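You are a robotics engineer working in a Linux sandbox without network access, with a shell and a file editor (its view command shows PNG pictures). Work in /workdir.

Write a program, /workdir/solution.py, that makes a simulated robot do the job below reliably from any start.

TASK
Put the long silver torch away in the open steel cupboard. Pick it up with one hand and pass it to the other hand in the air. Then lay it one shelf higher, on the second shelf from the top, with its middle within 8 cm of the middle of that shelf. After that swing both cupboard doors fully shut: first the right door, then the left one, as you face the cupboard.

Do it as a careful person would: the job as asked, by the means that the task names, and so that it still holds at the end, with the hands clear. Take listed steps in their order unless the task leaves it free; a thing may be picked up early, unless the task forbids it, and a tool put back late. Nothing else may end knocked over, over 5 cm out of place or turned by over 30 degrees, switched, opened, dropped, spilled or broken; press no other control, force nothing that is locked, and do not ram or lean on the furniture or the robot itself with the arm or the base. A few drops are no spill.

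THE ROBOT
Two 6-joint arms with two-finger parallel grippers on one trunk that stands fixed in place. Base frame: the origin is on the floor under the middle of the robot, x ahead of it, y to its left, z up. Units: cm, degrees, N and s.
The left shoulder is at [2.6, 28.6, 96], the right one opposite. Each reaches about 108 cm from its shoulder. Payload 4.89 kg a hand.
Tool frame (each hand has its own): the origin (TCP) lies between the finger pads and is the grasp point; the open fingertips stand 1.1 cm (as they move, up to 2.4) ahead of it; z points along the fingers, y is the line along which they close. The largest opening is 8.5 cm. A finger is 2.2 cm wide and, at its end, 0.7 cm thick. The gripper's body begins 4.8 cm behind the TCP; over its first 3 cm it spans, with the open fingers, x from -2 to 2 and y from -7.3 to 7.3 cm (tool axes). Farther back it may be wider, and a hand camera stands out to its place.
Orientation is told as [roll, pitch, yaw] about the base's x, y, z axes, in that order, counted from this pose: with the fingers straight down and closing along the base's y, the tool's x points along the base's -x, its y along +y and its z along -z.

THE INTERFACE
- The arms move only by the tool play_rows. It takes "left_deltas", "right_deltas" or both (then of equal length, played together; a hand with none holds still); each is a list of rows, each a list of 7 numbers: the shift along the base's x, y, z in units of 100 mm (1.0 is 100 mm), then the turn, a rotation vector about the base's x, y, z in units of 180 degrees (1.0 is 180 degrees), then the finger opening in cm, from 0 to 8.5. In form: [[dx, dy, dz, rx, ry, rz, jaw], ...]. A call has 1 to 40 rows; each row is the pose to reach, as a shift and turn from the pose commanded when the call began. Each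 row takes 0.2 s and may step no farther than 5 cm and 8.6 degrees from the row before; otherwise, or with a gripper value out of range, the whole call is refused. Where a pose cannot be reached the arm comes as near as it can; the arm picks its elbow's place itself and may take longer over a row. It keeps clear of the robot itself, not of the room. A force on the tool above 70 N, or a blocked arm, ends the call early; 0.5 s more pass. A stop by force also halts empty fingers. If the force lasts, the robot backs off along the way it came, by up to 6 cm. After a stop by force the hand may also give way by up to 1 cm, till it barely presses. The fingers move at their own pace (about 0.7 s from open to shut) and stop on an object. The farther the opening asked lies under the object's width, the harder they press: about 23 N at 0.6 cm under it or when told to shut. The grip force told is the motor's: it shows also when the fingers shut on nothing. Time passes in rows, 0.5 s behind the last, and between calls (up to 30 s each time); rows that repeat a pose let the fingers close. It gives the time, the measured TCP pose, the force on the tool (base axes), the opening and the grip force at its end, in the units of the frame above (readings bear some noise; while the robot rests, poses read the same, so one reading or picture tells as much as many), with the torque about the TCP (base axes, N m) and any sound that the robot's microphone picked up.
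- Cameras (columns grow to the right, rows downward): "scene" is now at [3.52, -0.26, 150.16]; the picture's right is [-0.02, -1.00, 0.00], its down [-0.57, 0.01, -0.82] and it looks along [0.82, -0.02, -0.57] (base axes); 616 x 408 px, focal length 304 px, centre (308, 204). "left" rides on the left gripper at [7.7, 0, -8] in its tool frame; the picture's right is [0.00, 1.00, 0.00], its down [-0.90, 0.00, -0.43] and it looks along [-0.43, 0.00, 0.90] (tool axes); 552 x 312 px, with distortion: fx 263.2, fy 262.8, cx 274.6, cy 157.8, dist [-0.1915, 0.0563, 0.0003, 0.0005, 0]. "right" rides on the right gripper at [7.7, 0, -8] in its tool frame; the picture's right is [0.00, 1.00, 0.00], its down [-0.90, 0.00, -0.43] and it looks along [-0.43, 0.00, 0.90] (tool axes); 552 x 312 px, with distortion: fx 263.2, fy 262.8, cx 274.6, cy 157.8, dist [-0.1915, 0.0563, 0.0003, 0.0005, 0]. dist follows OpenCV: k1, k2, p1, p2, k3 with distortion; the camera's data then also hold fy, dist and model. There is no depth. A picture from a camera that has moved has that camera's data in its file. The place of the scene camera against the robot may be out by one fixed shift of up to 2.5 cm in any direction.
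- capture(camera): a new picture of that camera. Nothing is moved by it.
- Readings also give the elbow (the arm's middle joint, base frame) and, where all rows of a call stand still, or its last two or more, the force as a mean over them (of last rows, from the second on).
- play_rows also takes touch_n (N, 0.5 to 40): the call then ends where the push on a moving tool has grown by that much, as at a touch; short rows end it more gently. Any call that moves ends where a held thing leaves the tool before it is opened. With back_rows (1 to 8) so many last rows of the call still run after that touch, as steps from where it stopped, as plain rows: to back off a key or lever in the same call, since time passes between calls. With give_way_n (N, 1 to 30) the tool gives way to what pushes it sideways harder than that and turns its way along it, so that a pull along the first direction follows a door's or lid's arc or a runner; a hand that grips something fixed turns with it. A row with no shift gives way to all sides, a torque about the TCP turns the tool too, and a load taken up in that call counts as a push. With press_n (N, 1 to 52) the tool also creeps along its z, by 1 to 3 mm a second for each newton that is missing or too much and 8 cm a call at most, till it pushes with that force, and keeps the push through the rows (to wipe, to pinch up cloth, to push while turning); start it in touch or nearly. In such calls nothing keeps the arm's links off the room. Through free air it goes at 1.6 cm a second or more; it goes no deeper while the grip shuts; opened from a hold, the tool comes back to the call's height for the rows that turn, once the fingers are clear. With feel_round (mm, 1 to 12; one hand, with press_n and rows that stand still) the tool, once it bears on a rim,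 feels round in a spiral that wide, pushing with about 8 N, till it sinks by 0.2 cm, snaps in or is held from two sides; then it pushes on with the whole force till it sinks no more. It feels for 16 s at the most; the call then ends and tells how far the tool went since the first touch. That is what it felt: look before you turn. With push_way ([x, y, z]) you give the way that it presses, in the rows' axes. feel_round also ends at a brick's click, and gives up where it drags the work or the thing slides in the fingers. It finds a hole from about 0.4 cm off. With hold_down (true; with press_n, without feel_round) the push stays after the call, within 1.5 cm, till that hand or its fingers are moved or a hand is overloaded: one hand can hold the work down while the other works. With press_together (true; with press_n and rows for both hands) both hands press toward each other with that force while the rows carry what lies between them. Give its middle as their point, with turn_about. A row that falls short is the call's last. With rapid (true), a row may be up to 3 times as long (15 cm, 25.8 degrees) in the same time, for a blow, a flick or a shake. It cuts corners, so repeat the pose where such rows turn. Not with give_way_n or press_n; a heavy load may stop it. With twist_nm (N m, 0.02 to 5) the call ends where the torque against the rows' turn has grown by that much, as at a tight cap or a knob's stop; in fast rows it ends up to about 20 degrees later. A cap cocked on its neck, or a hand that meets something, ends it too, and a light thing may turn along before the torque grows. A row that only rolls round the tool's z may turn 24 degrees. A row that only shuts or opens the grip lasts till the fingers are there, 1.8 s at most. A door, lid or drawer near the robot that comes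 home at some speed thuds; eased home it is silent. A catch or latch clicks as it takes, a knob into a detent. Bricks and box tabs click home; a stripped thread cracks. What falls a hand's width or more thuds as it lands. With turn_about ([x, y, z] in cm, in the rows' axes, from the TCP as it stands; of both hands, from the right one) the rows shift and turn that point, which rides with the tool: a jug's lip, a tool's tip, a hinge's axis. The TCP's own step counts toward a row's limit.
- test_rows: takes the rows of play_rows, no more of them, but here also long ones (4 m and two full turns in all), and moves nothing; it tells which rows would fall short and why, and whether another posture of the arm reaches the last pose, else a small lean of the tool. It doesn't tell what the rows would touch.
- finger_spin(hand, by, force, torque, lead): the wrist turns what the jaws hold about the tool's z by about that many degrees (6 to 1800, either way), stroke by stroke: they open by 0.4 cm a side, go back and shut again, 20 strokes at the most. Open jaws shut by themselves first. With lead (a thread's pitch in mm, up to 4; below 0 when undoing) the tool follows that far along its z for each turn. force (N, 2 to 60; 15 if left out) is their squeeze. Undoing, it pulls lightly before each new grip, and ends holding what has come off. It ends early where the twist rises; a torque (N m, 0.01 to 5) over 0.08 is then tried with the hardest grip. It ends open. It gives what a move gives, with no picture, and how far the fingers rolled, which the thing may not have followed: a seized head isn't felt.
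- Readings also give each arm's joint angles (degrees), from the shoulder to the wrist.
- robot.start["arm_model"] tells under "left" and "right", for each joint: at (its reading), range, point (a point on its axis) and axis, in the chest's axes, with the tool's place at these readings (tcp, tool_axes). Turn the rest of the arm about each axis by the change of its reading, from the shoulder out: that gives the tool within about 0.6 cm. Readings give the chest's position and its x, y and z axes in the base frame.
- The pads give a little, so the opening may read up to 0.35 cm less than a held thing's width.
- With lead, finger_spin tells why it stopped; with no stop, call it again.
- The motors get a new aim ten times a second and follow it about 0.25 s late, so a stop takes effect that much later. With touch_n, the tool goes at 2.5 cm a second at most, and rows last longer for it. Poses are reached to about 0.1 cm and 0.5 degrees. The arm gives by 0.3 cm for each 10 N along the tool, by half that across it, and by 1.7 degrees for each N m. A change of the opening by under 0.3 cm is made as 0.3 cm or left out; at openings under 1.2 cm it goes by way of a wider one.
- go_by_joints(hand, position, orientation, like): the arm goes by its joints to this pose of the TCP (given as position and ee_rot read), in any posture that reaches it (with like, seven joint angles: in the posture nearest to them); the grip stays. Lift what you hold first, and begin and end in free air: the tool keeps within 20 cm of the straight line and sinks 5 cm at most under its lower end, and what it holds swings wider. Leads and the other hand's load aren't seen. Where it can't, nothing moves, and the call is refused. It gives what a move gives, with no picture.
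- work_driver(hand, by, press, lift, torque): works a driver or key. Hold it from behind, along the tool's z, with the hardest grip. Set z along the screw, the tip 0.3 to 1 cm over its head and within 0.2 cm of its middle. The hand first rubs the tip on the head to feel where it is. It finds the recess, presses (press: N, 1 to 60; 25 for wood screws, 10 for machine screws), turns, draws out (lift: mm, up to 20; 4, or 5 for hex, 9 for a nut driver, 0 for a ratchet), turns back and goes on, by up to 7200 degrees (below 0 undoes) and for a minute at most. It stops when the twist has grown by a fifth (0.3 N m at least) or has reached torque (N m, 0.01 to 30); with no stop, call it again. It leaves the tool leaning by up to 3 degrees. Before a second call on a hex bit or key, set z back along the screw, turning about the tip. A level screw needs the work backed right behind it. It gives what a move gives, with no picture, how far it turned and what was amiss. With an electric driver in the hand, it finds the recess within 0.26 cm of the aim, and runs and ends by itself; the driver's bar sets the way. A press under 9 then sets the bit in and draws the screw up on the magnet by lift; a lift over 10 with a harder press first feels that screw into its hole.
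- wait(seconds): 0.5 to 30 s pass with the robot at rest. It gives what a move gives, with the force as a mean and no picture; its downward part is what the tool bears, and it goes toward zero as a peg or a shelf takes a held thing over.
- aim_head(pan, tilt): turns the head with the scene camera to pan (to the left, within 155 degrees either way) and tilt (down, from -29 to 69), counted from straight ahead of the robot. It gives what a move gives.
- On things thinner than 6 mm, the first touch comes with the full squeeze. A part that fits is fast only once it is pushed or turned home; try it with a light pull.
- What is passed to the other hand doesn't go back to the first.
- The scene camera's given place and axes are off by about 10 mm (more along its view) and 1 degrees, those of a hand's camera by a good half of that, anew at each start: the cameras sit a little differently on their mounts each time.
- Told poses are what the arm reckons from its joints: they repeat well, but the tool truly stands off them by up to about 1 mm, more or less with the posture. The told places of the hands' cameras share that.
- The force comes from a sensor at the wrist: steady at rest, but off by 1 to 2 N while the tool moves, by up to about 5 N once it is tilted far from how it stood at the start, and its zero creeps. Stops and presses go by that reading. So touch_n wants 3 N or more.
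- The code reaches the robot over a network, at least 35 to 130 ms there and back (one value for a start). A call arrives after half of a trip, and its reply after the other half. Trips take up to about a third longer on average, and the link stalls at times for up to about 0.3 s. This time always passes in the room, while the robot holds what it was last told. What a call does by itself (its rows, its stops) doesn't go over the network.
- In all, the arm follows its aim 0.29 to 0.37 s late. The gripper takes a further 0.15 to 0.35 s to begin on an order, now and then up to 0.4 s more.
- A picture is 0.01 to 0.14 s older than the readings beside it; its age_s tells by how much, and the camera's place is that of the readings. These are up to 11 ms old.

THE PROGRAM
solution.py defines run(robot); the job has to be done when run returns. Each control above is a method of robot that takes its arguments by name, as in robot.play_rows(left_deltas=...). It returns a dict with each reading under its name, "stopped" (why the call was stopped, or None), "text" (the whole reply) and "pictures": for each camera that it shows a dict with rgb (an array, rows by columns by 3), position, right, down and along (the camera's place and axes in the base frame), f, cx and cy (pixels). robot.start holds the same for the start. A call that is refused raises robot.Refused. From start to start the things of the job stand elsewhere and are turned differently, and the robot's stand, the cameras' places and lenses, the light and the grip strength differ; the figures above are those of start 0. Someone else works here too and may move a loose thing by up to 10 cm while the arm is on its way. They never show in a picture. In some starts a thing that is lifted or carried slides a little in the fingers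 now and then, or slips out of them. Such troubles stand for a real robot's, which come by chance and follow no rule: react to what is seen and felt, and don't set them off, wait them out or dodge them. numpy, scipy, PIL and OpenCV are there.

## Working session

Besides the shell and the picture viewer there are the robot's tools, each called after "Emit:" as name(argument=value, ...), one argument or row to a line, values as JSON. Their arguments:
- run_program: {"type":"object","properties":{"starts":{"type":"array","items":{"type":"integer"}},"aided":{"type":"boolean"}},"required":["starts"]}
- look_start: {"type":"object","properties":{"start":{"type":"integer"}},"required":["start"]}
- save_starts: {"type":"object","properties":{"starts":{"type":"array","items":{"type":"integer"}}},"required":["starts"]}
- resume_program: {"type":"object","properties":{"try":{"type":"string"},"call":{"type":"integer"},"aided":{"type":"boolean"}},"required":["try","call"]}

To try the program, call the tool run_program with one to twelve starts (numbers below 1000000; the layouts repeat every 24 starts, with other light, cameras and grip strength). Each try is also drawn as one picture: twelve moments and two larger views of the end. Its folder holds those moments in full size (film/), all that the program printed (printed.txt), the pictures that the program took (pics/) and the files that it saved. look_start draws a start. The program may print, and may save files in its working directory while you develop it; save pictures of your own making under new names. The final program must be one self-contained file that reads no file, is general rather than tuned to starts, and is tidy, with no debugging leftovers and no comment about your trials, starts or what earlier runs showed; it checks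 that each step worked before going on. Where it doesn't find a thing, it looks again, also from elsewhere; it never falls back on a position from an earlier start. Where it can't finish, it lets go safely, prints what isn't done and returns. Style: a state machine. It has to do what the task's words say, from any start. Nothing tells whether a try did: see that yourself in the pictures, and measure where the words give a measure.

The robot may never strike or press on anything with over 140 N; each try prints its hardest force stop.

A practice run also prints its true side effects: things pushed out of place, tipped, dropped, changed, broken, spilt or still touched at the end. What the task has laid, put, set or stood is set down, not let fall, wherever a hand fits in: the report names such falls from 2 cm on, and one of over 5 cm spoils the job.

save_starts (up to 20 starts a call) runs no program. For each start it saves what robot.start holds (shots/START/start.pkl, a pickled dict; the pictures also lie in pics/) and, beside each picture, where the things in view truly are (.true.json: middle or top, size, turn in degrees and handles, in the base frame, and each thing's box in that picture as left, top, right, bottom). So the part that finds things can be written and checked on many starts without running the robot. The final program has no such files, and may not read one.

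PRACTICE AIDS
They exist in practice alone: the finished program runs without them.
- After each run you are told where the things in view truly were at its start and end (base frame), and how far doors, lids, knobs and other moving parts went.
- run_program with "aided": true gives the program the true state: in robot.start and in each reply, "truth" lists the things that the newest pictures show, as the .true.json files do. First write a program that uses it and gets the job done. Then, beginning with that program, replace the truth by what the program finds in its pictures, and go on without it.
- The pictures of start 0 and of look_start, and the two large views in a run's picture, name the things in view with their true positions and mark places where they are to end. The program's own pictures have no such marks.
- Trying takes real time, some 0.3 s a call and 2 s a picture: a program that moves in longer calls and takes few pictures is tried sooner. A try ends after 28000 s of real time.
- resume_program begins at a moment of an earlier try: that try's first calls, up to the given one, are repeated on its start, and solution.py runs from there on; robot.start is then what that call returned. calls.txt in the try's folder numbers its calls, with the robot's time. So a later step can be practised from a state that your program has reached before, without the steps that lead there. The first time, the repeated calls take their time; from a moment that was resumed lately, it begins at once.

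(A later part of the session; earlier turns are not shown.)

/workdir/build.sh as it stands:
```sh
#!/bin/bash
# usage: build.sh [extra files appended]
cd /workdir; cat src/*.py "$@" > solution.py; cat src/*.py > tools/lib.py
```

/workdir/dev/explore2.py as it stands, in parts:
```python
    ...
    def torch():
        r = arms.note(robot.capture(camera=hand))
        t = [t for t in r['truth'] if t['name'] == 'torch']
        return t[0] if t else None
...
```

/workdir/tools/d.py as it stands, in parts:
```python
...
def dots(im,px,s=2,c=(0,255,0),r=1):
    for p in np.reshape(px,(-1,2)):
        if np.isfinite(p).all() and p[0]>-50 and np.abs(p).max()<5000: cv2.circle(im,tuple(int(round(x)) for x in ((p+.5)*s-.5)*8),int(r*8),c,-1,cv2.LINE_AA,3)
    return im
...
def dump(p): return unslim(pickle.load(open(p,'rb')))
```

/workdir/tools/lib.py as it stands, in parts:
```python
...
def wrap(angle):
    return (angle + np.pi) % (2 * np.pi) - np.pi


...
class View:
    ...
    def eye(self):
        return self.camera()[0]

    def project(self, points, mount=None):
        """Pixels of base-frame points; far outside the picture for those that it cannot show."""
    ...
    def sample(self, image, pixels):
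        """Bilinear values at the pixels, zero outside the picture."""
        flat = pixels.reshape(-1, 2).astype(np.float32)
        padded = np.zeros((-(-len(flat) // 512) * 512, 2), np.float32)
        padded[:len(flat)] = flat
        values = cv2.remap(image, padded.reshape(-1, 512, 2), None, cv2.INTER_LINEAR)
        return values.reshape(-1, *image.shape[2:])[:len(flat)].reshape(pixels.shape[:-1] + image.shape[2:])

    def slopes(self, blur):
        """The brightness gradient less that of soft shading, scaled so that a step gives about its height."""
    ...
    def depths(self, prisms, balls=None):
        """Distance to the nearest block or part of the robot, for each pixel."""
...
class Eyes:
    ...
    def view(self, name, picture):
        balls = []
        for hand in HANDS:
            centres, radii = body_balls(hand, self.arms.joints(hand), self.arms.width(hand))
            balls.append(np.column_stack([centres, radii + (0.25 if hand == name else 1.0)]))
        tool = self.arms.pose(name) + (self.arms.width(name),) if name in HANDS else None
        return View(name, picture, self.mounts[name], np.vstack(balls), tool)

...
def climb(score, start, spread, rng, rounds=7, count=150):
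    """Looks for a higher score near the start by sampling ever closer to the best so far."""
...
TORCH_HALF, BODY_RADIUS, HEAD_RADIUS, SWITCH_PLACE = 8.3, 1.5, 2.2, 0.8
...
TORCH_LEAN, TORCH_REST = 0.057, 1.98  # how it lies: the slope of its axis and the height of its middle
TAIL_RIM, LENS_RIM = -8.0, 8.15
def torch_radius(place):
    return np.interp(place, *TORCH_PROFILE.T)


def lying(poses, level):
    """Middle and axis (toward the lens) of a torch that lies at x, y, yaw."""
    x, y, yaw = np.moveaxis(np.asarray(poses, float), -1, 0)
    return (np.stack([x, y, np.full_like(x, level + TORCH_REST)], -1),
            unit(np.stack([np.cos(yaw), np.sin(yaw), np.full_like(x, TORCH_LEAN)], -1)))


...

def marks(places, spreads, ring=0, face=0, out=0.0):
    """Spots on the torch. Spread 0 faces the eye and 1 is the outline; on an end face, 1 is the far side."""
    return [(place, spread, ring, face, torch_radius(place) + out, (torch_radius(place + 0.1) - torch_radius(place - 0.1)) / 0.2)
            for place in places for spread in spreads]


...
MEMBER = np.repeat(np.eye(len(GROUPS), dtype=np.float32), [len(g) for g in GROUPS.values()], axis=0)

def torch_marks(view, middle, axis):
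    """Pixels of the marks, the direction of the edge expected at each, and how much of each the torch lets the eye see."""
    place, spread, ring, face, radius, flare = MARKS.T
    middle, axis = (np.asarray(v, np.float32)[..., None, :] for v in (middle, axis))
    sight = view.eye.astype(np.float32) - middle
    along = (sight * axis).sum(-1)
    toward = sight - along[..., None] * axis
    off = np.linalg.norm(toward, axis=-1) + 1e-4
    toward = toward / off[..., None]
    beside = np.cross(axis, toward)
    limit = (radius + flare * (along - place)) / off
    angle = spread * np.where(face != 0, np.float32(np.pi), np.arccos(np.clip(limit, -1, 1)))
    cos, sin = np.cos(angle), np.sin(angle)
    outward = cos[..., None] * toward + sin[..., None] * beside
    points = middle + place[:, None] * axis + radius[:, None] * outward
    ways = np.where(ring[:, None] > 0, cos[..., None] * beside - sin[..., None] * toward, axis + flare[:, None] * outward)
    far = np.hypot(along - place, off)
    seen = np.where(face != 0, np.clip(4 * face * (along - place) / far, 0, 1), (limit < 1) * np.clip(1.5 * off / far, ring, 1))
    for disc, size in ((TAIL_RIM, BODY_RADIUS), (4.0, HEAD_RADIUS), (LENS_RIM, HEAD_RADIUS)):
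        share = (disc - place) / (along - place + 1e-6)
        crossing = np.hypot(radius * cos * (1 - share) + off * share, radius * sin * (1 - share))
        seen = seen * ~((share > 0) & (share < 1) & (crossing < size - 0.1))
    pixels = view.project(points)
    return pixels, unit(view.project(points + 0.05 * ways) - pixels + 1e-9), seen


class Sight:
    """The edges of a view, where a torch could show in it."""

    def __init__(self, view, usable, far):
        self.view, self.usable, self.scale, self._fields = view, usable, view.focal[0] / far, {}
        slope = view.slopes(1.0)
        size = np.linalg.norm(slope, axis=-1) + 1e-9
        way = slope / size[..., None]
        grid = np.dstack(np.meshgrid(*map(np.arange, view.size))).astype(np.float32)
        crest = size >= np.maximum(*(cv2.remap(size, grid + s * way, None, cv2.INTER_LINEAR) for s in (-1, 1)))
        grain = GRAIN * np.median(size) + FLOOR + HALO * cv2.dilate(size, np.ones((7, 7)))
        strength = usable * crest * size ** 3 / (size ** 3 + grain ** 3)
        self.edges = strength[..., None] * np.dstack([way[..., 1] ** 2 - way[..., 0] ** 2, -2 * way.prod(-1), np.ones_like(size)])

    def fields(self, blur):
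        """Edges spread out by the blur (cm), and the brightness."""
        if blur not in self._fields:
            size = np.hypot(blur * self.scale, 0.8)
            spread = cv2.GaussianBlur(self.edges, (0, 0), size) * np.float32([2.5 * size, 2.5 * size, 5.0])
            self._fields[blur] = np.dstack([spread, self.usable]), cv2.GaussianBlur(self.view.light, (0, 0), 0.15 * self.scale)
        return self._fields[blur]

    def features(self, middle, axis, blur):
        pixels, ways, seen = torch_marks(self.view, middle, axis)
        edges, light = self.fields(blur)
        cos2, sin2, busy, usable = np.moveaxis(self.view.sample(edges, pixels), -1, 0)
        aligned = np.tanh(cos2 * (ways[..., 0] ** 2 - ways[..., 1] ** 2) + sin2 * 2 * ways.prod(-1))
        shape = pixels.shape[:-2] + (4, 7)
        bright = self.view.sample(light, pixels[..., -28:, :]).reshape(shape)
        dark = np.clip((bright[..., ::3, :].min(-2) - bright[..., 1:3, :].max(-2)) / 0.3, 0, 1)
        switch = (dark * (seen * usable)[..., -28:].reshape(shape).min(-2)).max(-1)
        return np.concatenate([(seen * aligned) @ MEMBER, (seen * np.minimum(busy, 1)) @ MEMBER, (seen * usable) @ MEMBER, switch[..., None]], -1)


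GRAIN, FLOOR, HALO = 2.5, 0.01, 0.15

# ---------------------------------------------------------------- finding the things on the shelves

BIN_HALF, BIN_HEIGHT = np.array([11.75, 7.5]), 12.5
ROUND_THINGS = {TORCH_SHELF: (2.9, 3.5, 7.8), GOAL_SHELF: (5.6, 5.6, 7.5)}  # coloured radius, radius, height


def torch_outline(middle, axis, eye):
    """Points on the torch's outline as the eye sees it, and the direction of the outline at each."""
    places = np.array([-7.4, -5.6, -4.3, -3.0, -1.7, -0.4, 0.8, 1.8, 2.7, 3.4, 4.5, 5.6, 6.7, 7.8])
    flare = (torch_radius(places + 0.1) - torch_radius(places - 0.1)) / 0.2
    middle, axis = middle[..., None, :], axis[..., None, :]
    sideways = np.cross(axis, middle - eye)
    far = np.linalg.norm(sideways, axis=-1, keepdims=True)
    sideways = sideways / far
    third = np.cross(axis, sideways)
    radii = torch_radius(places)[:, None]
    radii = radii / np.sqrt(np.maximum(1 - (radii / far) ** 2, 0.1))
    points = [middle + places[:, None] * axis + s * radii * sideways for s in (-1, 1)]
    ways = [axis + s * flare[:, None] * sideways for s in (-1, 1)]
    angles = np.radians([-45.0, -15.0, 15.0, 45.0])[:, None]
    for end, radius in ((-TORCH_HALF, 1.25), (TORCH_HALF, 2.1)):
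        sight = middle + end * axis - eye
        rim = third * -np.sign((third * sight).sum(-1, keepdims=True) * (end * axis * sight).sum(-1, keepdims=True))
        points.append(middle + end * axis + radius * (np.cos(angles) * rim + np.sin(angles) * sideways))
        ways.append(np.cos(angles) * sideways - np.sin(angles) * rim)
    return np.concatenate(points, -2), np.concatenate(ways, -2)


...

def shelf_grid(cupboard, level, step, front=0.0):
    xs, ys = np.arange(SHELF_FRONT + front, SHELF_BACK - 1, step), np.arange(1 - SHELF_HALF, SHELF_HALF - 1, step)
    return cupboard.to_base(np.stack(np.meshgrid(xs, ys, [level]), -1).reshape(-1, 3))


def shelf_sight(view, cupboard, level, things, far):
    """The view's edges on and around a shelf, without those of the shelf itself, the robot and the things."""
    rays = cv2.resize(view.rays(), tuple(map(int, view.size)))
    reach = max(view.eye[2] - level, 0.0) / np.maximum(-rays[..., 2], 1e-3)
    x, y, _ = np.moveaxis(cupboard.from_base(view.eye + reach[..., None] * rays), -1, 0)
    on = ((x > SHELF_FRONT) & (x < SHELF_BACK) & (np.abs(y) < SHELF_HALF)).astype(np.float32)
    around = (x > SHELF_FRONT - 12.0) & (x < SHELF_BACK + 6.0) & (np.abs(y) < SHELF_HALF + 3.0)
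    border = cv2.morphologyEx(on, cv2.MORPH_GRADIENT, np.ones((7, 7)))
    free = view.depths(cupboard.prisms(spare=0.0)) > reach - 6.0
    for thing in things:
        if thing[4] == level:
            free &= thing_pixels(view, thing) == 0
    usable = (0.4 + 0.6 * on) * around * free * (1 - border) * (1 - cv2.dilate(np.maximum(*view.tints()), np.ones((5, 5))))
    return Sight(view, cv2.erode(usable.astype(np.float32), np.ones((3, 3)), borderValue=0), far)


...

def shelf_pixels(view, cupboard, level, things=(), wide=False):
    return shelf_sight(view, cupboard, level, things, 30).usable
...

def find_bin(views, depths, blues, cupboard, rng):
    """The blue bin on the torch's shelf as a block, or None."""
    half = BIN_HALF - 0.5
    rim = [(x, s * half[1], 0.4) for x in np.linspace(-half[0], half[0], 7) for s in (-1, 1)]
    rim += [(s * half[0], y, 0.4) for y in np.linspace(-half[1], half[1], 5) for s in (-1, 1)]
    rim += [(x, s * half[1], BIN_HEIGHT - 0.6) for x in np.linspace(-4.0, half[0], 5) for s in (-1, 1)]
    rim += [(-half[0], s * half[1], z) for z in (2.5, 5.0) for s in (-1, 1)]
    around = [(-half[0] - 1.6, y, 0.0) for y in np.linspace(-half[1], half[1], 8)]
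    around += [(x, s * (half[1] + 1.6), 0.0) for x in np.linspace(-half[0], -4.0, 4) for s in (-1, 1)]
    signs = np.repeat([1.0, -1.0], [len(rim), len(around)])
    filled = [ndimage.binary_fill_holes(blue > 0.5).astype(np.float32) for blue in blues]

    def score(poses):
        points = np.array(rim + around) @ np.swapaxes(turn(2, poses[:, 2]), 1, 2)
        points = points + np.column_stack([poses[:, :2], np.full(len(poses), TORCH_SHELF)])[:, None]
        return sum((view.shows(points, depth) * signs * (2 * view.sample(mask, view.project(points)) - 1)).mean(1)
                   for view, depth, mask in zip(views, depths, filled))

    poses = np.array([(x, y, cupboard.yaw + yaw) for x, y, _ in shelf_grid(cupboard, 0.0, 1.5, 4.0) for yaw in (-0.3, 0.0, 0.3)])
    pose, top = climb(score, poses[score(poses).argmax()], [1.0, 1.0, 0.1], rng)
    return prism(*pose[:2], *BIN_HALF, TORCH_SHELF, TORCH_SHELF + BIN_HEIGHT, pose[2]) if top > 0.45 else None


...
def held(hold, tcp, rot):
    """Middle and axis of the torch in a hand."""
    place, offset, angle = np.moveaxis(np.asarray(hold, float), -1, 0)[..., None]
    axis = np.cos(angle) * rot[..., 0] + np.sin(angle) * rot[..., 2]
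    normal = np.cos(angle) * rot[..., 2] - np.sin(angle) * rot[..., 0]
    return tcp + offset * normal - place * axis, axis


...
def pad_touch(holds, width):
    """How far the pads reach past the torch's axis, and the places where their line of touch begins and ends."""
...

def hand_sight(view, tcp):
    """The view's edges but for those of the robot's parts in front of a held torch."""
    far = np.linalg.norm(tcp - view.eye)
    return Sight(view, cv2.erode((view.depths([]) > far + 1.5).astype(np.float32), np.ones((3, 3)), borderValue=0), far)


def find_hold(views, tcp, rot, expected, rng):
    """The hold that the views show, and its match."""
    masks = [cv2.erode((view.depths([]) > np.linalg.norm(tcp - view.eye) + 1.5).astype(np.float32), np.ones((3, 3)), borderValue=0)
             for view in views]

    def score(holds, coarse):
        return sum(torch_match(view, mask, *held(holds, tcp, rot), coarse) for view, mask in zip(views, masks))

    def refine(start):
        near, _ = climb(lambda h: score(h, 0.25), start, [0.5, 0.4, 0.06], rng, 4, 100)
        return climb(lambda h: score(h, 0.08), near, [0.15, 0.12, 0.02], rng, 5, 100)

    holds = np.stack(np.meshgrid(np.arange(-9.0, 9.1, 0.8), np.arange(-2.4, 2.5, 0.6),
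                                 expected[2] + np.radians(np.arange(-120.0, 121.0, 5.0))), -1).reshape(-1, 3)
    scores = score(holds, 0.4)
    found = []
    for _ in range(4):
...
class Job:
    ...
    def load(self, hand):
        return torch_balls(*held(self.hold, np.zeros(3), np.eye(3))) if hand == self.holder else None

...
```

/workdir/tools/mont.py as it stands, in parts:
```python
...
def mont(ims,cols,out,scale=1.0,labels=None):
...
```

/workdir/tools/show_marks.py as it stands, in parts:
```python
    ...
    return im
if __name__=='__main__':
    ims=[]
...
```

View /tmp/m.png

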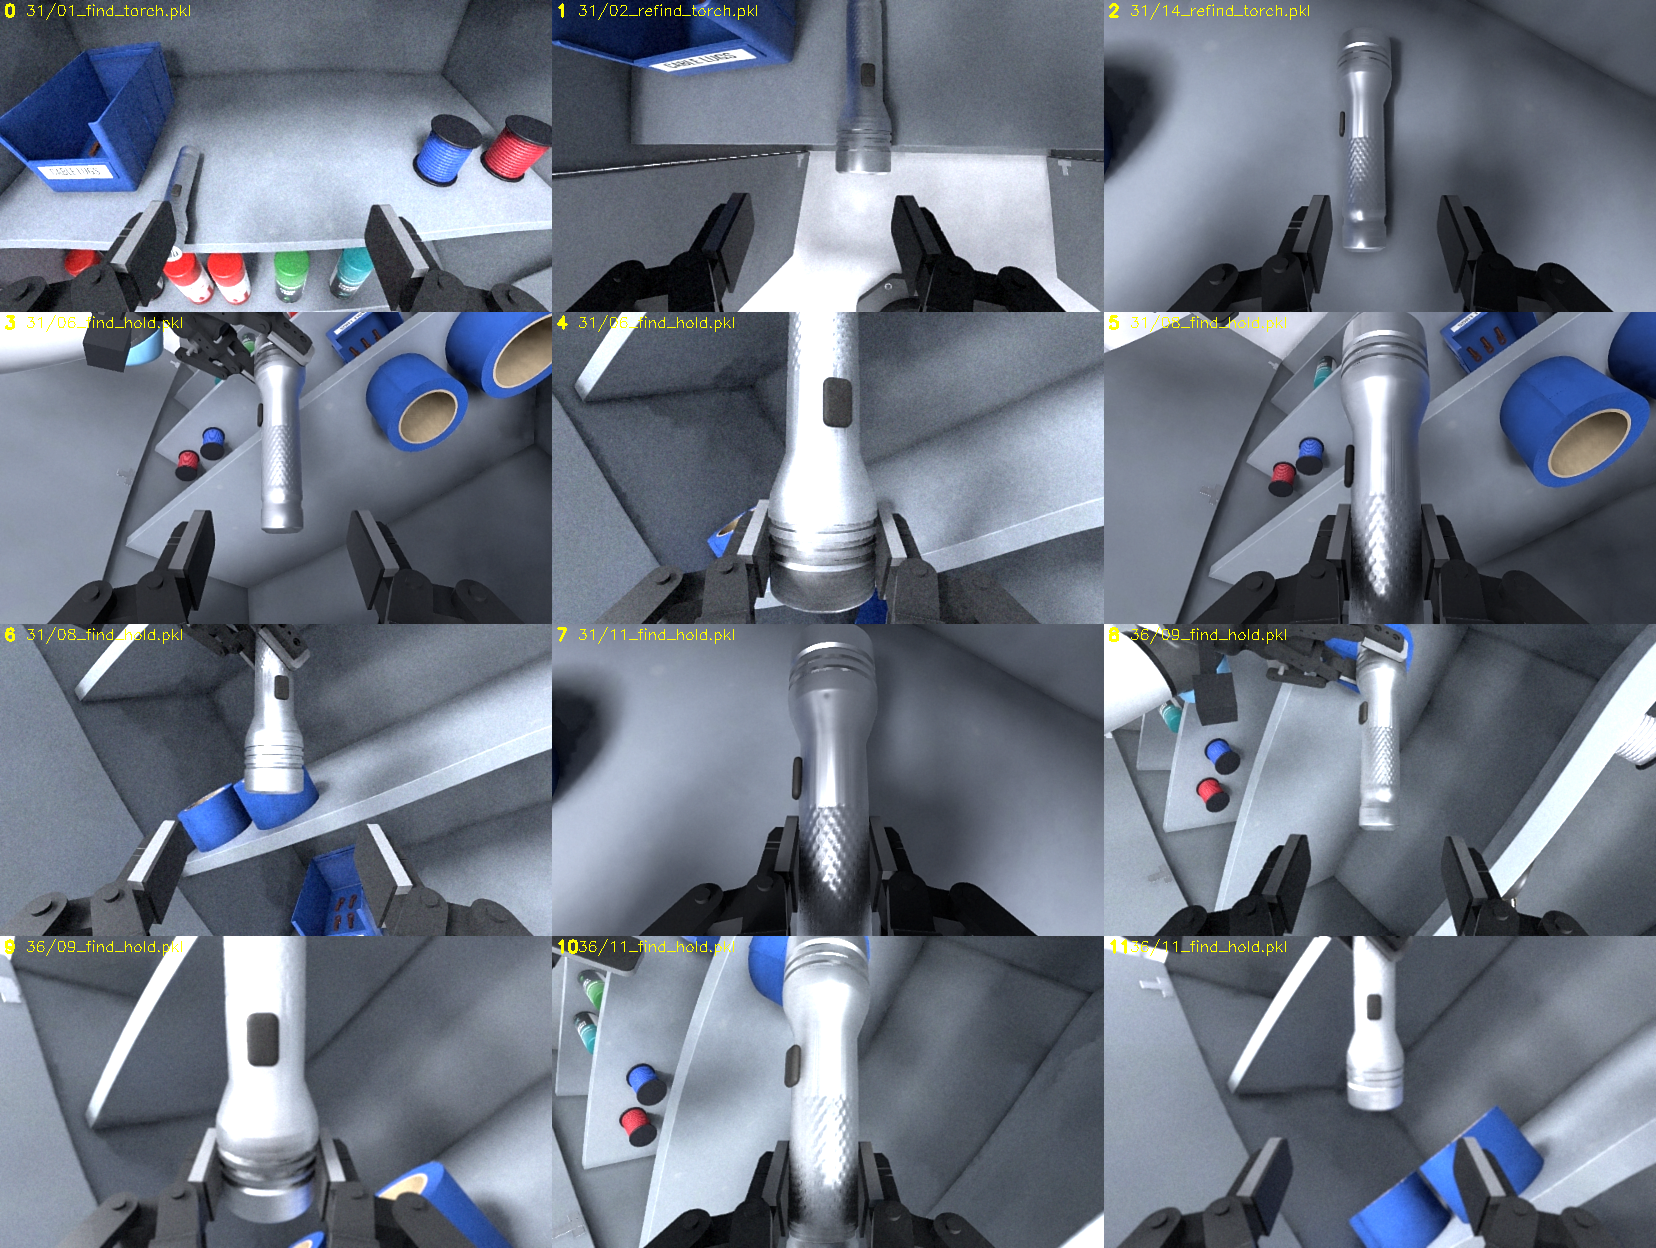

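```bash
cd /workdir && cp -r src /tmp/src_ctx3 && python - <<'EOF'
import re
p='src/58_torch.py'; s=open(p).read()
i=s.index('def marks(')
s=s[:i]+'''def marks(places, spreads, weights, ring=0, face=0, out=0.0):
    """Spots on the torch, each with what an edge along it, any edge and a bare picture there speak for the torch.

    The edge runs along the torch or in a ring round it. Spread 0 faces the eye and 1 is the outline;
    on an end face, 1 is the far side.
    """
    return [(place, spread, ring, face, torch_radius(place) + out,
             (torch_radius(place + 0.1) - torch_radius(place - 0.1)) / 0.2, *weights)
            for place in places for spread in spreads]


OUTLINE, ARC, BAND, FAR_ARC = (-1, 1), (-0.7, -0.35, 0.0, 0.35, 0.7), (-0.35, 0.0, 0.35), (-0.85, -0.62, 0.62, 0.85, 1.0)
MARK_GROUPS = [
    marks((-7.3, -5.5, -4.3, -3.1, -1.9, -0.7, 0.5, 1.7), OUTLINE, (0.6, 0.0, 0.0)),  # body
    marks((2.8, 3.5), OUTLINE, (0.6, 0.0, 0.0)),  # cone
    marks((4.5, 5.5, 6.8, 7.6), OUTLINE, (0.6, 0.0, 0.0)),  # head
    marks((5.2, 5.8, 6.4), ARC, (0.6, 0.0, 0.0), 1),  # grooves
    marks((LENS_RIM,), ARC, (0.6, 0.0, 0.0), 1),  # rim of the head
    marks((TAIL_RIM,), ARC, (0.6, 0.0, 0.0), 1),  # rim of the tail
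    marks((LENS_RIM,), FAR_ARC, (0.6, 0.0, 0.0), 1, 1),  # face of the head
    marks((TAIL_RIM,), FAR_ARC, (0.6, 0.0, 0.0), 1, -1),  # face of the tail
    marks((LENS_RIM,), ARC + (1.0,), (0.0, 0.0, 0.0), 1, 1, -1.1),  # lens
    marks((-6.3,), BAND, (0.0, 0.0, 0.0), 1),  # step of the tail cap
    marks((-4.5, -3.0, -1.5), BAND, (0.0, 0.0, 0.0)),  # knurl
    marks((-7.2, 2.6, 4.2, 7.3), BAND, (0.0, 0.0, 0.0)),  # smooth parts
    marks((-7.0, -4.0, -1.0, 1.5, 5.0, 7.5), OUTLINE, (0.0, 0.0, 0.0), out=0.9),  # beside it
    marks((-9.3, 9.3), (-0.5, 0.5), (0.0, 0.0, 0.0), 1),  # beyond its ends
    marks(SWITCH_PLACE + np.array([-1.6, -0.4, 0.4, 1.6]), np.linspace(-0.85, 0.85, 7), (0.0, 0.0, 0.0), out=0.2),
]
MARKS = np.array(sum(MARK_GROUPS, []), np.float32)
SWITCH_WEIGHT = 2.0
TORCH_SEEN = 5.0  # the least score of a torch that is there
COARSE, FINE = 0.45, 0.1  # cm by which edges are spread out


'''+s[s.index('def torch_marks('):s.index('class Sight')].replace('= MARKS.T','= MARKS.T[:6]')+'''class Sight:
    """The edges of a view, where a torch could show in it at about this distance."""

    def __init__(self, view, usable, far):
        self.view, self.scale, self._edges = view, view.focal[0] / far, {}
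        self.usable = cv2.erode(usable.astype(np.float32), np.ones((3, 3)), borderValue=0)
        self.light = cv2.GaussianBlur(view.light, (0, 0), 0.15 * self.scale)
        slope = view.slopes(1.0)
        size = np.linalg.norm(slope, axis=-1) + 1e-9
        way = slope / size[..., None]
        grid = np.dstack(np.meshgrid(*map(np.arange, view.size))).astype(np.float32)
        crest = size >= np.maximum(*(cv2.remap(size, grid + s * way, None, cv2.INTER_LINEAR) for s in (-1, 1)))
        grain = 2.5 * np.median(size) + 0.01 + 0.15 * cv2.dilate(size, np.ones((7, 7)))
        strength = self.usable * crest * size ** 3 / (size ** 3 + grain ** 3)
        self.crests = strength[..., None] * np.dstack([way[..., 1] ** 2 - way[..., 0] ** 2, -2 * way.prod(-1), np.ones_like(size)])

    def edges(self, blur):
        """For each pixel: the edges near it as cosine and sine of their doubled angle, their amount, and whether it counts."""
        if blur not in self._edges:
            size = np.hypot(blur * self.scale, 0.8)
            spread = cv2.GaussianBlur(self.crests, (0, 0), size) * np.float32([2.5 * size, 2.5 * size, 5.0])
            self._edges[blur] = np.dstack([spread, self.usable])
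        return self._edges[blur]

    def cues(self, middle, axis, blur):
        """What the picture has at each mark, and how much darker than its surroundings it is at the switch."""
        pixels, ways, seen = torch_marks(self.view, middle, axis)
        cos2, sin2, busy, usable = np.moveaxis(self.view.sample(self.edges(blur), pixels), -1, 0)
        aligned = np.tanh(cos2 * (ways[..., 0] ** 2 - ways[..., 1] ** 2) + sin2 * 2 * ways.prod(-1))
        last, shape = -len(MARK_GROUPS[-1]), pixels.shape[:-2] + (4, -1)
        light = self.view.sample(self.light, pixels[..., last:, :]).reshape(shape)
        dark = np.clip((light[..., ::3, :].min(-2) - light[..., 1:3, :].max(-2)) / 0.3, 0, 1)
        switch = (dark * (seen * usable)[..., last:].reshape(shape).min(-2)).max(-1)
        return seen[..., None] * np.stack([aligned, np.minimum(busy, 1), usable], -1), switch

    def score(self, middle, axis, blur=FINE):
        cues, switch = self.cues(middle, axis, blur)
        return (cues * MARKS[:, 6:]).sum((-1, -2)) + SWITCH_WEIGHT * switch


def peaks(score, trials, apart, count):
    """The best few of many trials at the coarse scale, no two of them alike."""
    scores = np.concatenate([score(part, COARSE) for part in np.array_split(trials, len(trials) // 1500 + 1)])
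    out = []
    for _ in range(count):
        out.append(trials[scores.argmax()])
        off = trials - out[-1]
        scores[np.all(np.abs(np.column_stack([off[:, :2], wrap(off[:, 2])])) < apart, axis=1)] = -np.inf
    return out


def settle(score, starts, spread, rng):
    """The best fit near any of the starts, and its score."""
    spread = np.asarray(spread)
    starts = starts + [climb(lambda trials: score(trials, COARSE), start, spread, rng, 3, 60)[0] for start in starts]
    found = sorted((climb(score, start, 0.4 * spread, rng, 3, 60) for start in starts), key=lambda f: -f[1])
    return max((climb(score, start, 0.25 * spread, rng, 5, 100) for start, _ in found[:3]), key=lambda f: f[1])
'''
open(p,'w').write(s)

p='src/60_things.py'; s=open(p).read()
s=s[:s.index('def torch_outline(')]+s[s.index('def shelf_grid('):]
s=s.replace('def shelf_sight(view, cupboard, level, things, far):','def shelf_sight(view, cupboard, level, things):')
s=s.replace('return Sight(view, cv2.erode(usable.astype(np.float32), np.ones((3, 3)), borderValue=0), far)','return Sight(view, usable, max(1.3 * (view.eye[2] - level), 15.0))')
s=s[:s.index('def shelf_pixels(')]+'''def lying_score(sights, level):
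    return lambda poses, blur=FINE: sum(sight.score(*lying(poses, level), blur) for sight in sights)


def find_torch(sight, cupboard, level, rng, expected=None):
    """The likeliest x, y and yaw of the torch on a shelf, and its score."""
    grid = shelf_grid(cupboard, level + TORCH_REST, 0.9, -1.0)
    busy = sight.view.sample(sight.edges(1.5)[..., 2], sight.view.project(grid))
    poses = np.array([(x, y, yaw) for x, y, _ in grid[np.argsort(-busy)[:700]] for yaw in np.radians(np.arange(0.0, 360.0, 9.0))])
    score = lying_score([sight], level)
    starts = peaks(score, poses, [2.0, 2.0, 0.4], 8)
    starts += [starts[0] + [0.0, 0.0, np.pi]] + ([] if expected is None else [expected])
    return settle(score, starts, [0.7, 0.7, 0.08], rng)


'''+s[s.index('def find_bin('):]
open(p,'w').write(s)

p='src/70_holds.py'; s=open(p).read()
s=s[:s.index('def hand_sight(')]+'''def hand_sight(view, tcp):
    """The view's edges but for those of the robot's parts in front of a held torch."""
    far = np.linalg.norm(tcp - view.eye)
    return Sight(view, view.depths([]) > far + 1.5, far)


def find_hold(views, tcp, rot, expected, rng):
    """The hold that the views show, and its score; the farther from the expected one, the clearer it has to be."""
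    sights = [hand_sight(view, tcp) for view in views]

    def score(holds, blur=FINE):
        doubt = DOUBT * np.log1p((((holds - expected) / HOLD_SPREAD) ** 2).sum(-1))
        return sum(sight.score(*held(holds, tcp, rot), blur) for sight in sights) - doubt

    holds = np.stack(np.meshgrid(np.arange(-9.0, 9.1, 0.8), np.arange(-2.4, 2.5, 0.6),
                                 expected[2] + np.radians(np.arange(-100.0, 101.0, 5.0))), -1).reshape(-1, 3)
    starts = peaks(score, holds[pad_touch(holds, 4.0)[0] > 0.0], [1.7, 1.3, 0.2], 4)
    return settle(score, starts + [expected], [0.6, 0.4, 0.06], rng)


DOUBT, HOLD_SPREAD = 2.0, np.array([0.6, 0.4, 0.06])
'''
open(p,'w').write(s)
EOF
./build.sh
cat > tools/train.py <<'EOF'
"""fits the weights of the torch marks; usage: train.py ROUNDS [fresh]"""
from d import *
import lib,glob,os
from scipy.optimize import minimize
from scipy.special import logsumexp
K=len(MARK_GROUPS); MEMBER=np.repeat(np.eye(K,dtype=np.float32),[len(g) for g in MARK_GROUPS],axis=0)
names='body cone head grooves headrim tailrim headface tailface lens step knurl smooth beside beyond'.split()
def files():
    fs=sorted(f for f in glob.glob('/workdir/runs/0*/*.pkl') if f.endswith(('torch.pkl','hold.pkl')) and f.split('runs/')[1][:3]>='010')
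    return [f for i,f in enumerate(fs) if 'probe' not in f or i%2]
def setw(w):
    lib.MARKS[:,6:]=MEMBER@w[:-1].reshape(K,3); lib.SWITCH_WEIGHT=float(w[-1])
def getw(): return np.r_[np.array([g[0][6:] for g in MARK_GROUPS]).ravel(),SWITCH_WEIGHT]
class Sample:
    def __init__(s,f):
        s.f=f.split('runs/')[1][:-4]; a,out,true=dump(f); s.ok=bool(true); s.hold='hold' in f; s.out=out
        if not s.ok: return
        s.views=a[0] if isinstance(a[0],list) else [a[0]]
        if s.hold:
            if len(true)<5 or pad_touch(true[4],4.0)[0]<0.3 or not 2<s.views[0].tool[2]<9 or not any(2.3<v.tool[2]<4.9 for v in s.views if v.tool): s.ok=False; return
            s.tcp,s.rot=a[1],a[2]; s.true=[np.array(true[4])]; s.sights=[hand_sight(v,a[1]) for v in s.views]; s.exp=np.array(a[3],float)
        else:
            s.level=a[2]; s.cup=a[1]; s.things=a[3]
            if abs(true[0][2]-s.level)>5: s.ok=False; return
            y=np.radians(true[1]); n=np.array([-np.sin(y),np.cos(y)]); k=np.sin(np.radians(true[2]))
            s.true=[np.r_[np.array(true[0][:2])-0.28*k*g*n,y+0.057*k*g] for g in(-1,1)]
            s.sights=[shelf_sight(v,a[1],a[2],a[3]) for v in s.views]
    def place(s,p): return held(p,s.tcp,s.rot) if s.hold else lying(p,s.level)
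    def score(s,p,blur=FINE): return sum(g.score(*s.place(p),blur) for g in s.sights)
    def feats(s,p,blur=FINE):
        out=0
        for g in s.sights:
            c,sw=g.cues(*s.place(p),blur); out=out+np.column_stack([np.einsum('nmc,mk->nkc',c,MEMBER).reshape(len(p),-1),sw])
        return out.astype(np.float32)
    def err(s,p):
        m,ax=s.place(p); e=[]
        for t in s.true:
            m0,a0=s.place(t); e.append(np.maximum(*[np.linalg.norm(m-m0+k*(ax-a0),axis=-1) for k in(-6,6)]))
        return np.min(e,0)
    def away(s,p):
        m,ax=s.place(p); m0,a0=s.place(s.true[0]); k=np.linspace(-8,8,5)[:,None]
        return np.linalg.norm((m[:,None]+k*ax[:,None])[:,:,None]-(m0+k*a0),axis=-1).min((1,2))>7
    def candidates(s,rng):
        t=s.true[0]; sp=np.array([1,0.6,0.1]) if s.hold else np.array([1,1,0.1])
        if s.hold: wide=t+rng.uniform([-8,-2,-1.5],[8,2,1.5],(2000,3)); wide=wide[pad_touch(wide,4.0)[0]>0.0]; far=[]
        else:
            wide=t+rng.normal(size=(1500,3))*[5,5,0.3]+np.outer(rng.integers(2,size=1500),[0,0,np.pi])
            g=shelf_grid(s.cup,s.level+2,0.9,-1); v=s.sights[0].view; b=v.sample(s.sights[0].edges(1.5)[...,2],v.project(g)); g=g[np.argsort(-b)[:1200]]
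            g=np.column_stack([np.tile(g[:,:2],(4,1)),rng.uniform(-3.2,3.2,4*len(g))]); g=g[s.away(g)]; far=peaks(s.score,g,[3,3,.5],3) if len(g)>50 else []
        starts=list(s.true)+([] if s.hold else [t+[0,0,np.pi]])+peaks(s.score,wide,[1.5,1.5,.2],5)+far
        out=[t+rng.normal(size=(100,3))*sp*0.25,t+rng.normal(size=(60,3))*sp,wide[:20]]
        for i,st in enumerate(starts):
            if i>=len(s.true): st=climb(lambda p:s.score(p,COARSE),st,sp,rng,2,50)[0]
            b=climb(s.score,st,sp*0.25,rng,3,50)[0]; out.append(b+rng.normal(size=(8,3))*sp*0.1*(np.arange(8)>0)[:,None])
        P=np.vstack(out); return s.feats(P),s.err(P),(np.zeros(len(P),bool) if s.hold else s.away(P))
def fit(data,hold,w0,l2=1.0):
    prior=np.zeros((K,3)); prior[:8]=[0.7,0.3,-0.4]; prior=np.r_[prior.ravel(),2.0]
    lo=np.full((K,3),-9.);hi=-lo; lo[:10,0]=0; hi[:10,2]=0; lo[-1]=hi[-1]=0
    def loss(w):
        L=l2*((w-prior)**2).sum(); g=2*l2*(w-prior)
        for (F,e,away),h in zip(data,hold):
            tol=0.45 if h else 0.6; sc=F@w; good=e<tol
            if not good.any(): continue
            a=np.r_[sc+2.0*np.clip(e-tol,0,2),-9 if h else 9.0]; la=logsumexp(a); lg=logsumexp(sc[good]); d=la-lg; k=1/(1+d/6)
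            L+=6*np.log1p(d/6); g=g+k*(np.exp(a-la)[:-1]@F-np.exp(sc[good]-lg)@F[good])
            if away.any():
                a=np.r_[sc[away],3.0]; la=logsumexp(a); d=la-3; L+=6*np.log1p(d/6); g=g+np.exp(a-la)[:-1]@F[away]/(1+d/6)
        return L,g
    r=minimize(loss,w0,jac=True,method='L-BFGS-B',bounds=list(zip(np.r_[lo.ravel(),0],np.r_[hi.ravel(),9]))); return r.x,r.fun
def report(tags,hold,data,w,long=False):
    E=np.array([e[(F@w).argmax()] for F,e,_ in data]); top=np.array([(F@w).max() for F,_,_ in data]); hold=np.array(hold)
    for kind in(False,True):
        k=hold==kind; print('  hold ' if kind else '  shelf',k.sum(),np.percentile(E[k],[50,80,90,95,100]),(E[k]>1).sum(),'top',np.percentile(top[k],[0,5,25,50]))
    print('  absent',np.percentile([(F[a]@w).max() for F,e,a in data if a.any()],[50,90,97,100]),flush=True)
    if long: print([(t[4:].replace('start','').replace('_hold',''),round(float(e),1)) for t,e in zip(tags,E) if e>1])
def show(w):
    print('; '.join(f'{n} {w[3*i:3*i+3]}' for i,n in enumerate(names)),'switch',w[-1])
def store(w):
    import re
    p='/workdir/src/58_torch.py'; lines=open(p).read().split('\n'); i0=lines.index('MARK_GROUPS = [')+1
    for i in range(K-1):
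        ms=list(re.finditer(r'\((-?\d+\.\d+), (-?\d+\.\d+), (-?\d+\.\d+)\)(?=\)|, 1|, out)',lines[i0+i])); m=ms[-1]
        lines[i0+i]=lines[i0+i][:m.start()]+'('+', '.join(str(round(float(x),2)+0.0) for x in w[3*i:3*i+3])+')'+lines[i0+i][m.end():]
    open(p,'w').write(re.sub(r'SWITCH_WEIGHT = [\d.]+',f'SWITCH_WEIGHT = {w[-1]:.1f}','\n'.join(lines)))
def mine(job):
    f,w,seed=job; setw(w); s=Sample(f)
    return (s.f,s.hold,s.candidates(np.random.default_rng(seed))) if s.ok else None
if __name__=='__main__':
    import multiprocessing as mp
    cv2.setNumThreads(1); w=getw(); old={}
    for it in range(int(sys.argv[1])):
        with mp.Pool(2) as pool: got=[r for r in pool.map(mine,[(f,w,it) for f in files()],4) if r]
        tags,hold,data=zip(*got); print('round',it,'mined'); report(tags,hold,data,w,it==int(sys.argv[1])-1)
        data=[tuple(np.concatenate(x) for x in zip(d,old[t])) if t in old else d for t,d in zip(tags,data)]; old=dict(zip(tags,data))
        w,L=fit(data,hold,w); print('loss',round(L,1))
    report(tags,hold,data,w,True); show(w); store(w); pickle.dump((tags,hold,data),open('/tmp/data.pkl','wb'))
EOF
cd tools && export OMP_NUM_THREADS=1 OPENBLAS_NUM_THREADS=1 && time python train.py 4
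```

```text
round 0 mined
  shelf 79 [0.24 0.39 0.51 0.65 1.64] 3 top [ 3.86  7.85 10.93 14.06]
  hold  100 [ 0.67  1.86  4.04 13.4  17.6 ] 37 top [ 7.19 11.97 14.07 16.59]
  absent [2.71 4.09 4.64 6.17]
loss 108.0
round 1 mined
  shelf 79 [ 0.3   0.52  0.67  1.1  22.48] 5 top [ 5.28  7.84 10.79 13.05]
  hold  100 [ 0.55  1.41  2.3   5.92 15.11] 31 top [ 7.6   8.73 13.43 18.66]
  absent [4.98 6.8  8.16 9.06]
loss 167.5
round 2 mined
  shelf 79 [0.26 0.42 0.53 0.59 1.04] 1 top [ 2.28  4.78  9.12 12.37]
  hold  100 [ 0.54  0.95  1.66  2.17 17.71] 20 top [ 6.05  7.84 12.21 15.23]
  absent [0.82 2.42 2.82 3.68]
loss 228.7
round 3 mined
  shelf 79 [ 0.25  0.43  0.48  0.58 35.48] 1 top [ 0.69  3.85  7.64 10.46]
  hold  100 [ 0.48  0.87  1.57  2.15 19.1 ] 19 top [ 5.87  7.24 11.   13.26]
  absent [0.49 2.05 2.58 2.96]
[('24/05_find', 3.0), ('24/08_find', 3.4), ('26/05_find', 1.4), ('29/05_find', 1.1), ('29/06_find', 1.3), ('30/07_find', 1.4), ('33/04_probe', 1.9), ('33/10_probe', 1.8), ('33/11_find', 1.6), ('33/12_probe', 1.9), ('37/10_probe', 1.1), ('37/11_find', 1.1), ('37/12_probe', 1.0), ('38/02_refind_torch', 35.5), ('38/04_probe', 14.0), ('38/06_probe', 19.1), ('39/09_probe', 1.1), ('39/11_find', 1.6), ('41/03_probe', 2.3), ('41/05_probe', 2.1)]
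loss 262.2
  shelf 79 [0.26 0.43 0.53 0.64 1.15] 3 top [0.78 3.59 7.83 9.88]
  hold  100 [ 0.51  0.82  1.39  2.13 19.1 ] 19 top [ 5.14  7.64 10.77 13.41]
  absent [0.56 1.71 2.07 2.87]
[('24/01_find_torch', 1.0), ('24/05_find', 3.0), ('24/08_find', 8.8), ('26/05_find', 1.1), ('27/02_refind_torch', 1.1), ('29/05_find', 1.3), ('29/06_find', 1.3), ('30/07_find', 1.4), ('31/01_find_torch', 1.1), ('33/04_probe', 1.9), ('33/10_probe', 1.8), ('33/11_find', 1.6), ('33/12_probe', 1.5), ('34/16_find', 1.1), ('37/04_probe', 1.1), ('37/10_probe', 1.1), ('37/11_find', 1.1), ('37/12_probe', 1.0), ('38/04_probe', 14.0), ('38/06_probe', 19.1), ('41/03_probe', 2.1), ('41/05_probe', 2.5)]
body [ 0.89 -0.03 -0.37]; cone [ 0.59  0.02 -0.05]; head [ 0.61  0.16 -0.22]; grooves [ 0.06  0.61 -0.33]; headrim [ 0.79  0.04 -0.17]; tailrim [ 0.79  0.45 -0.34]; headface [ 0.85  0.22 -0.56]; tailface [ 0.93 -0.23 -0.05]; lens [ 0.    0.86 -0.36]; step [ 0.63  0.46 -0.39]; knurl [ 0.49 -0.    0.11]; smooth [ 0.07 -0.43  0.23]; beside [-0.18 -0.27 -0.34]; beyond [-0.67 -0.44  0.13] switch 3.167425173667844
real	3m26.439s
user	6m6.707s
sys	0m19.535s
```

```bash
cd /workdir && ./build.sh && cat > tools/show_fit.py <<'EOF'
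from train import *
def outline(v,m,ax):
    px,ways,seen=torch_marks(v,m,ax); n=sum(len(g) for g in MARK_GROUPS[:8]); return px[:n][seen[:n]>0.3]
ims=[]; rng=np.random.default_rng(0); mode=sys.argv[1]
for key in sys.argv[2:]:
    st,n=key.split('/'); f=sorted(glob.glob(f'/workdir/runs/*start{st}/{n}*.pkl'))[-1]; s=Sample(f)
    p,sc=find_hold(s.views,s.tcp,s.rot,s.exp,rng) if s.hold else find_torch(s.sights[0],s.cup,s.level,rng)
    print(key,p,round(float(sc),1),'true',s.true[0],round(float(max(s.score(t[None])[0] for t in s.true)),1),'err',s.err(p),s.exp if s.hold else '')
    for v,g in zip(s.views,s.sights):
        if v.name=='scene' and 's' not in mode: continue
        k=1.0 if v.name!='scene' else 0.765; im=big(v,k)
        if 'e' in mode:
            e=cv2.resize(g.crests[...,2],im.shape[1::-1])[...,None]; u=cv2.resize(g.usable,im.shape[1::-1])[...,None]
            ims.append(np.clip(e*255+(1-u)*[60,0,0],0,255).astype(np.uint8))
        dots(im,outline(v,*s.place(p)),k,(0,0,255),1.3); dots(im,outline(v,*s.place(s.true[0])),k,(0,255,0),1.0)
        cv2.putText(im,key,(25,15),0,0.5,(0,255,255),1); ims.append(im)
mont(ims,4 if 'e' in mode else 3,'/tmp/m.png')
EOF
cd tools && python - <<'EOF'
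import pickle,numpy as np
from train import getw
tags,hold,data=pickle.load(open('/tmp/data.pkl','rb')); w=getw()
r=sorted((round(float((F[e<0.6]@w).max()),1),t[4:]) for t,h,(F,e,a) in zip(tags,hold,data) if not h)
print(r[:14])
EOF
```

```text
[(0.9, 'start40/01_find_torch'), (1.7, 'start38/02_refind_torch'), (2.8, 'start27/06_refind_torch'), (3.0, 'start37/01_find_torch'), (3.6, 'start24/01_find_torch'), (3.9, 'start40/03_find_torch'), (4.1, 'start20/04_refind_torch'), (4.1, 'start35/03_find_torch'), (4.3, 'start38/15_refind_torch'), (4.8, 'start27/02_refind_torch'), (4.9, 'start33/01_find_torch'), (5.7, 'start24/06_find_torch'), (5.8, 'start28/06_find_torch'), (5.9, 'start30/02_refind_torch')]
```

```bash
cd /workdir/tools && python show_fit.py e 40/01 38/02 27/06 37/01 24/01 20/04 35/03 38/15
```

```text
40/01 [95.18 -9.42  4.79] 0.9 true [95.6  -9.6  -1.54] -0.2 err 0.6754390075613029 
38/02 [90.06  3.23  4.76] 1.8 true [90.1   3.6  -1.54] -3.4 err 0.38579275318524364 
27/06 [100.29  -4.54   5.79] 2.9 true [100.42  -4.76  -0.51] 1.1 err 0.30610386218363017 
37/01 [96.63 -3.77  1.77] 3.1 true [97.2  -4.    1.78] -1.1 err 0.6496278384107765 
24/01 [94.89  2.35  5.07] 3.8 true [95.4   2.5  -1.31] 3.3 err 1.072328404591156 
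20/04 [93.   28.08  3.57] 4.2 true [92.87 28.35 -2.76] 3.7 err 0.526674290236747 
35/03 [90.3  -6.19  3.02] 4.2 true [90.3  -6.3   2.97] 1.3 err 0.4378413576436615 
38/15 [99.82  2.95  0.53] 4.5 true [99.81  3.14  0.54] -1.3 err 0.27483497947926844 
```

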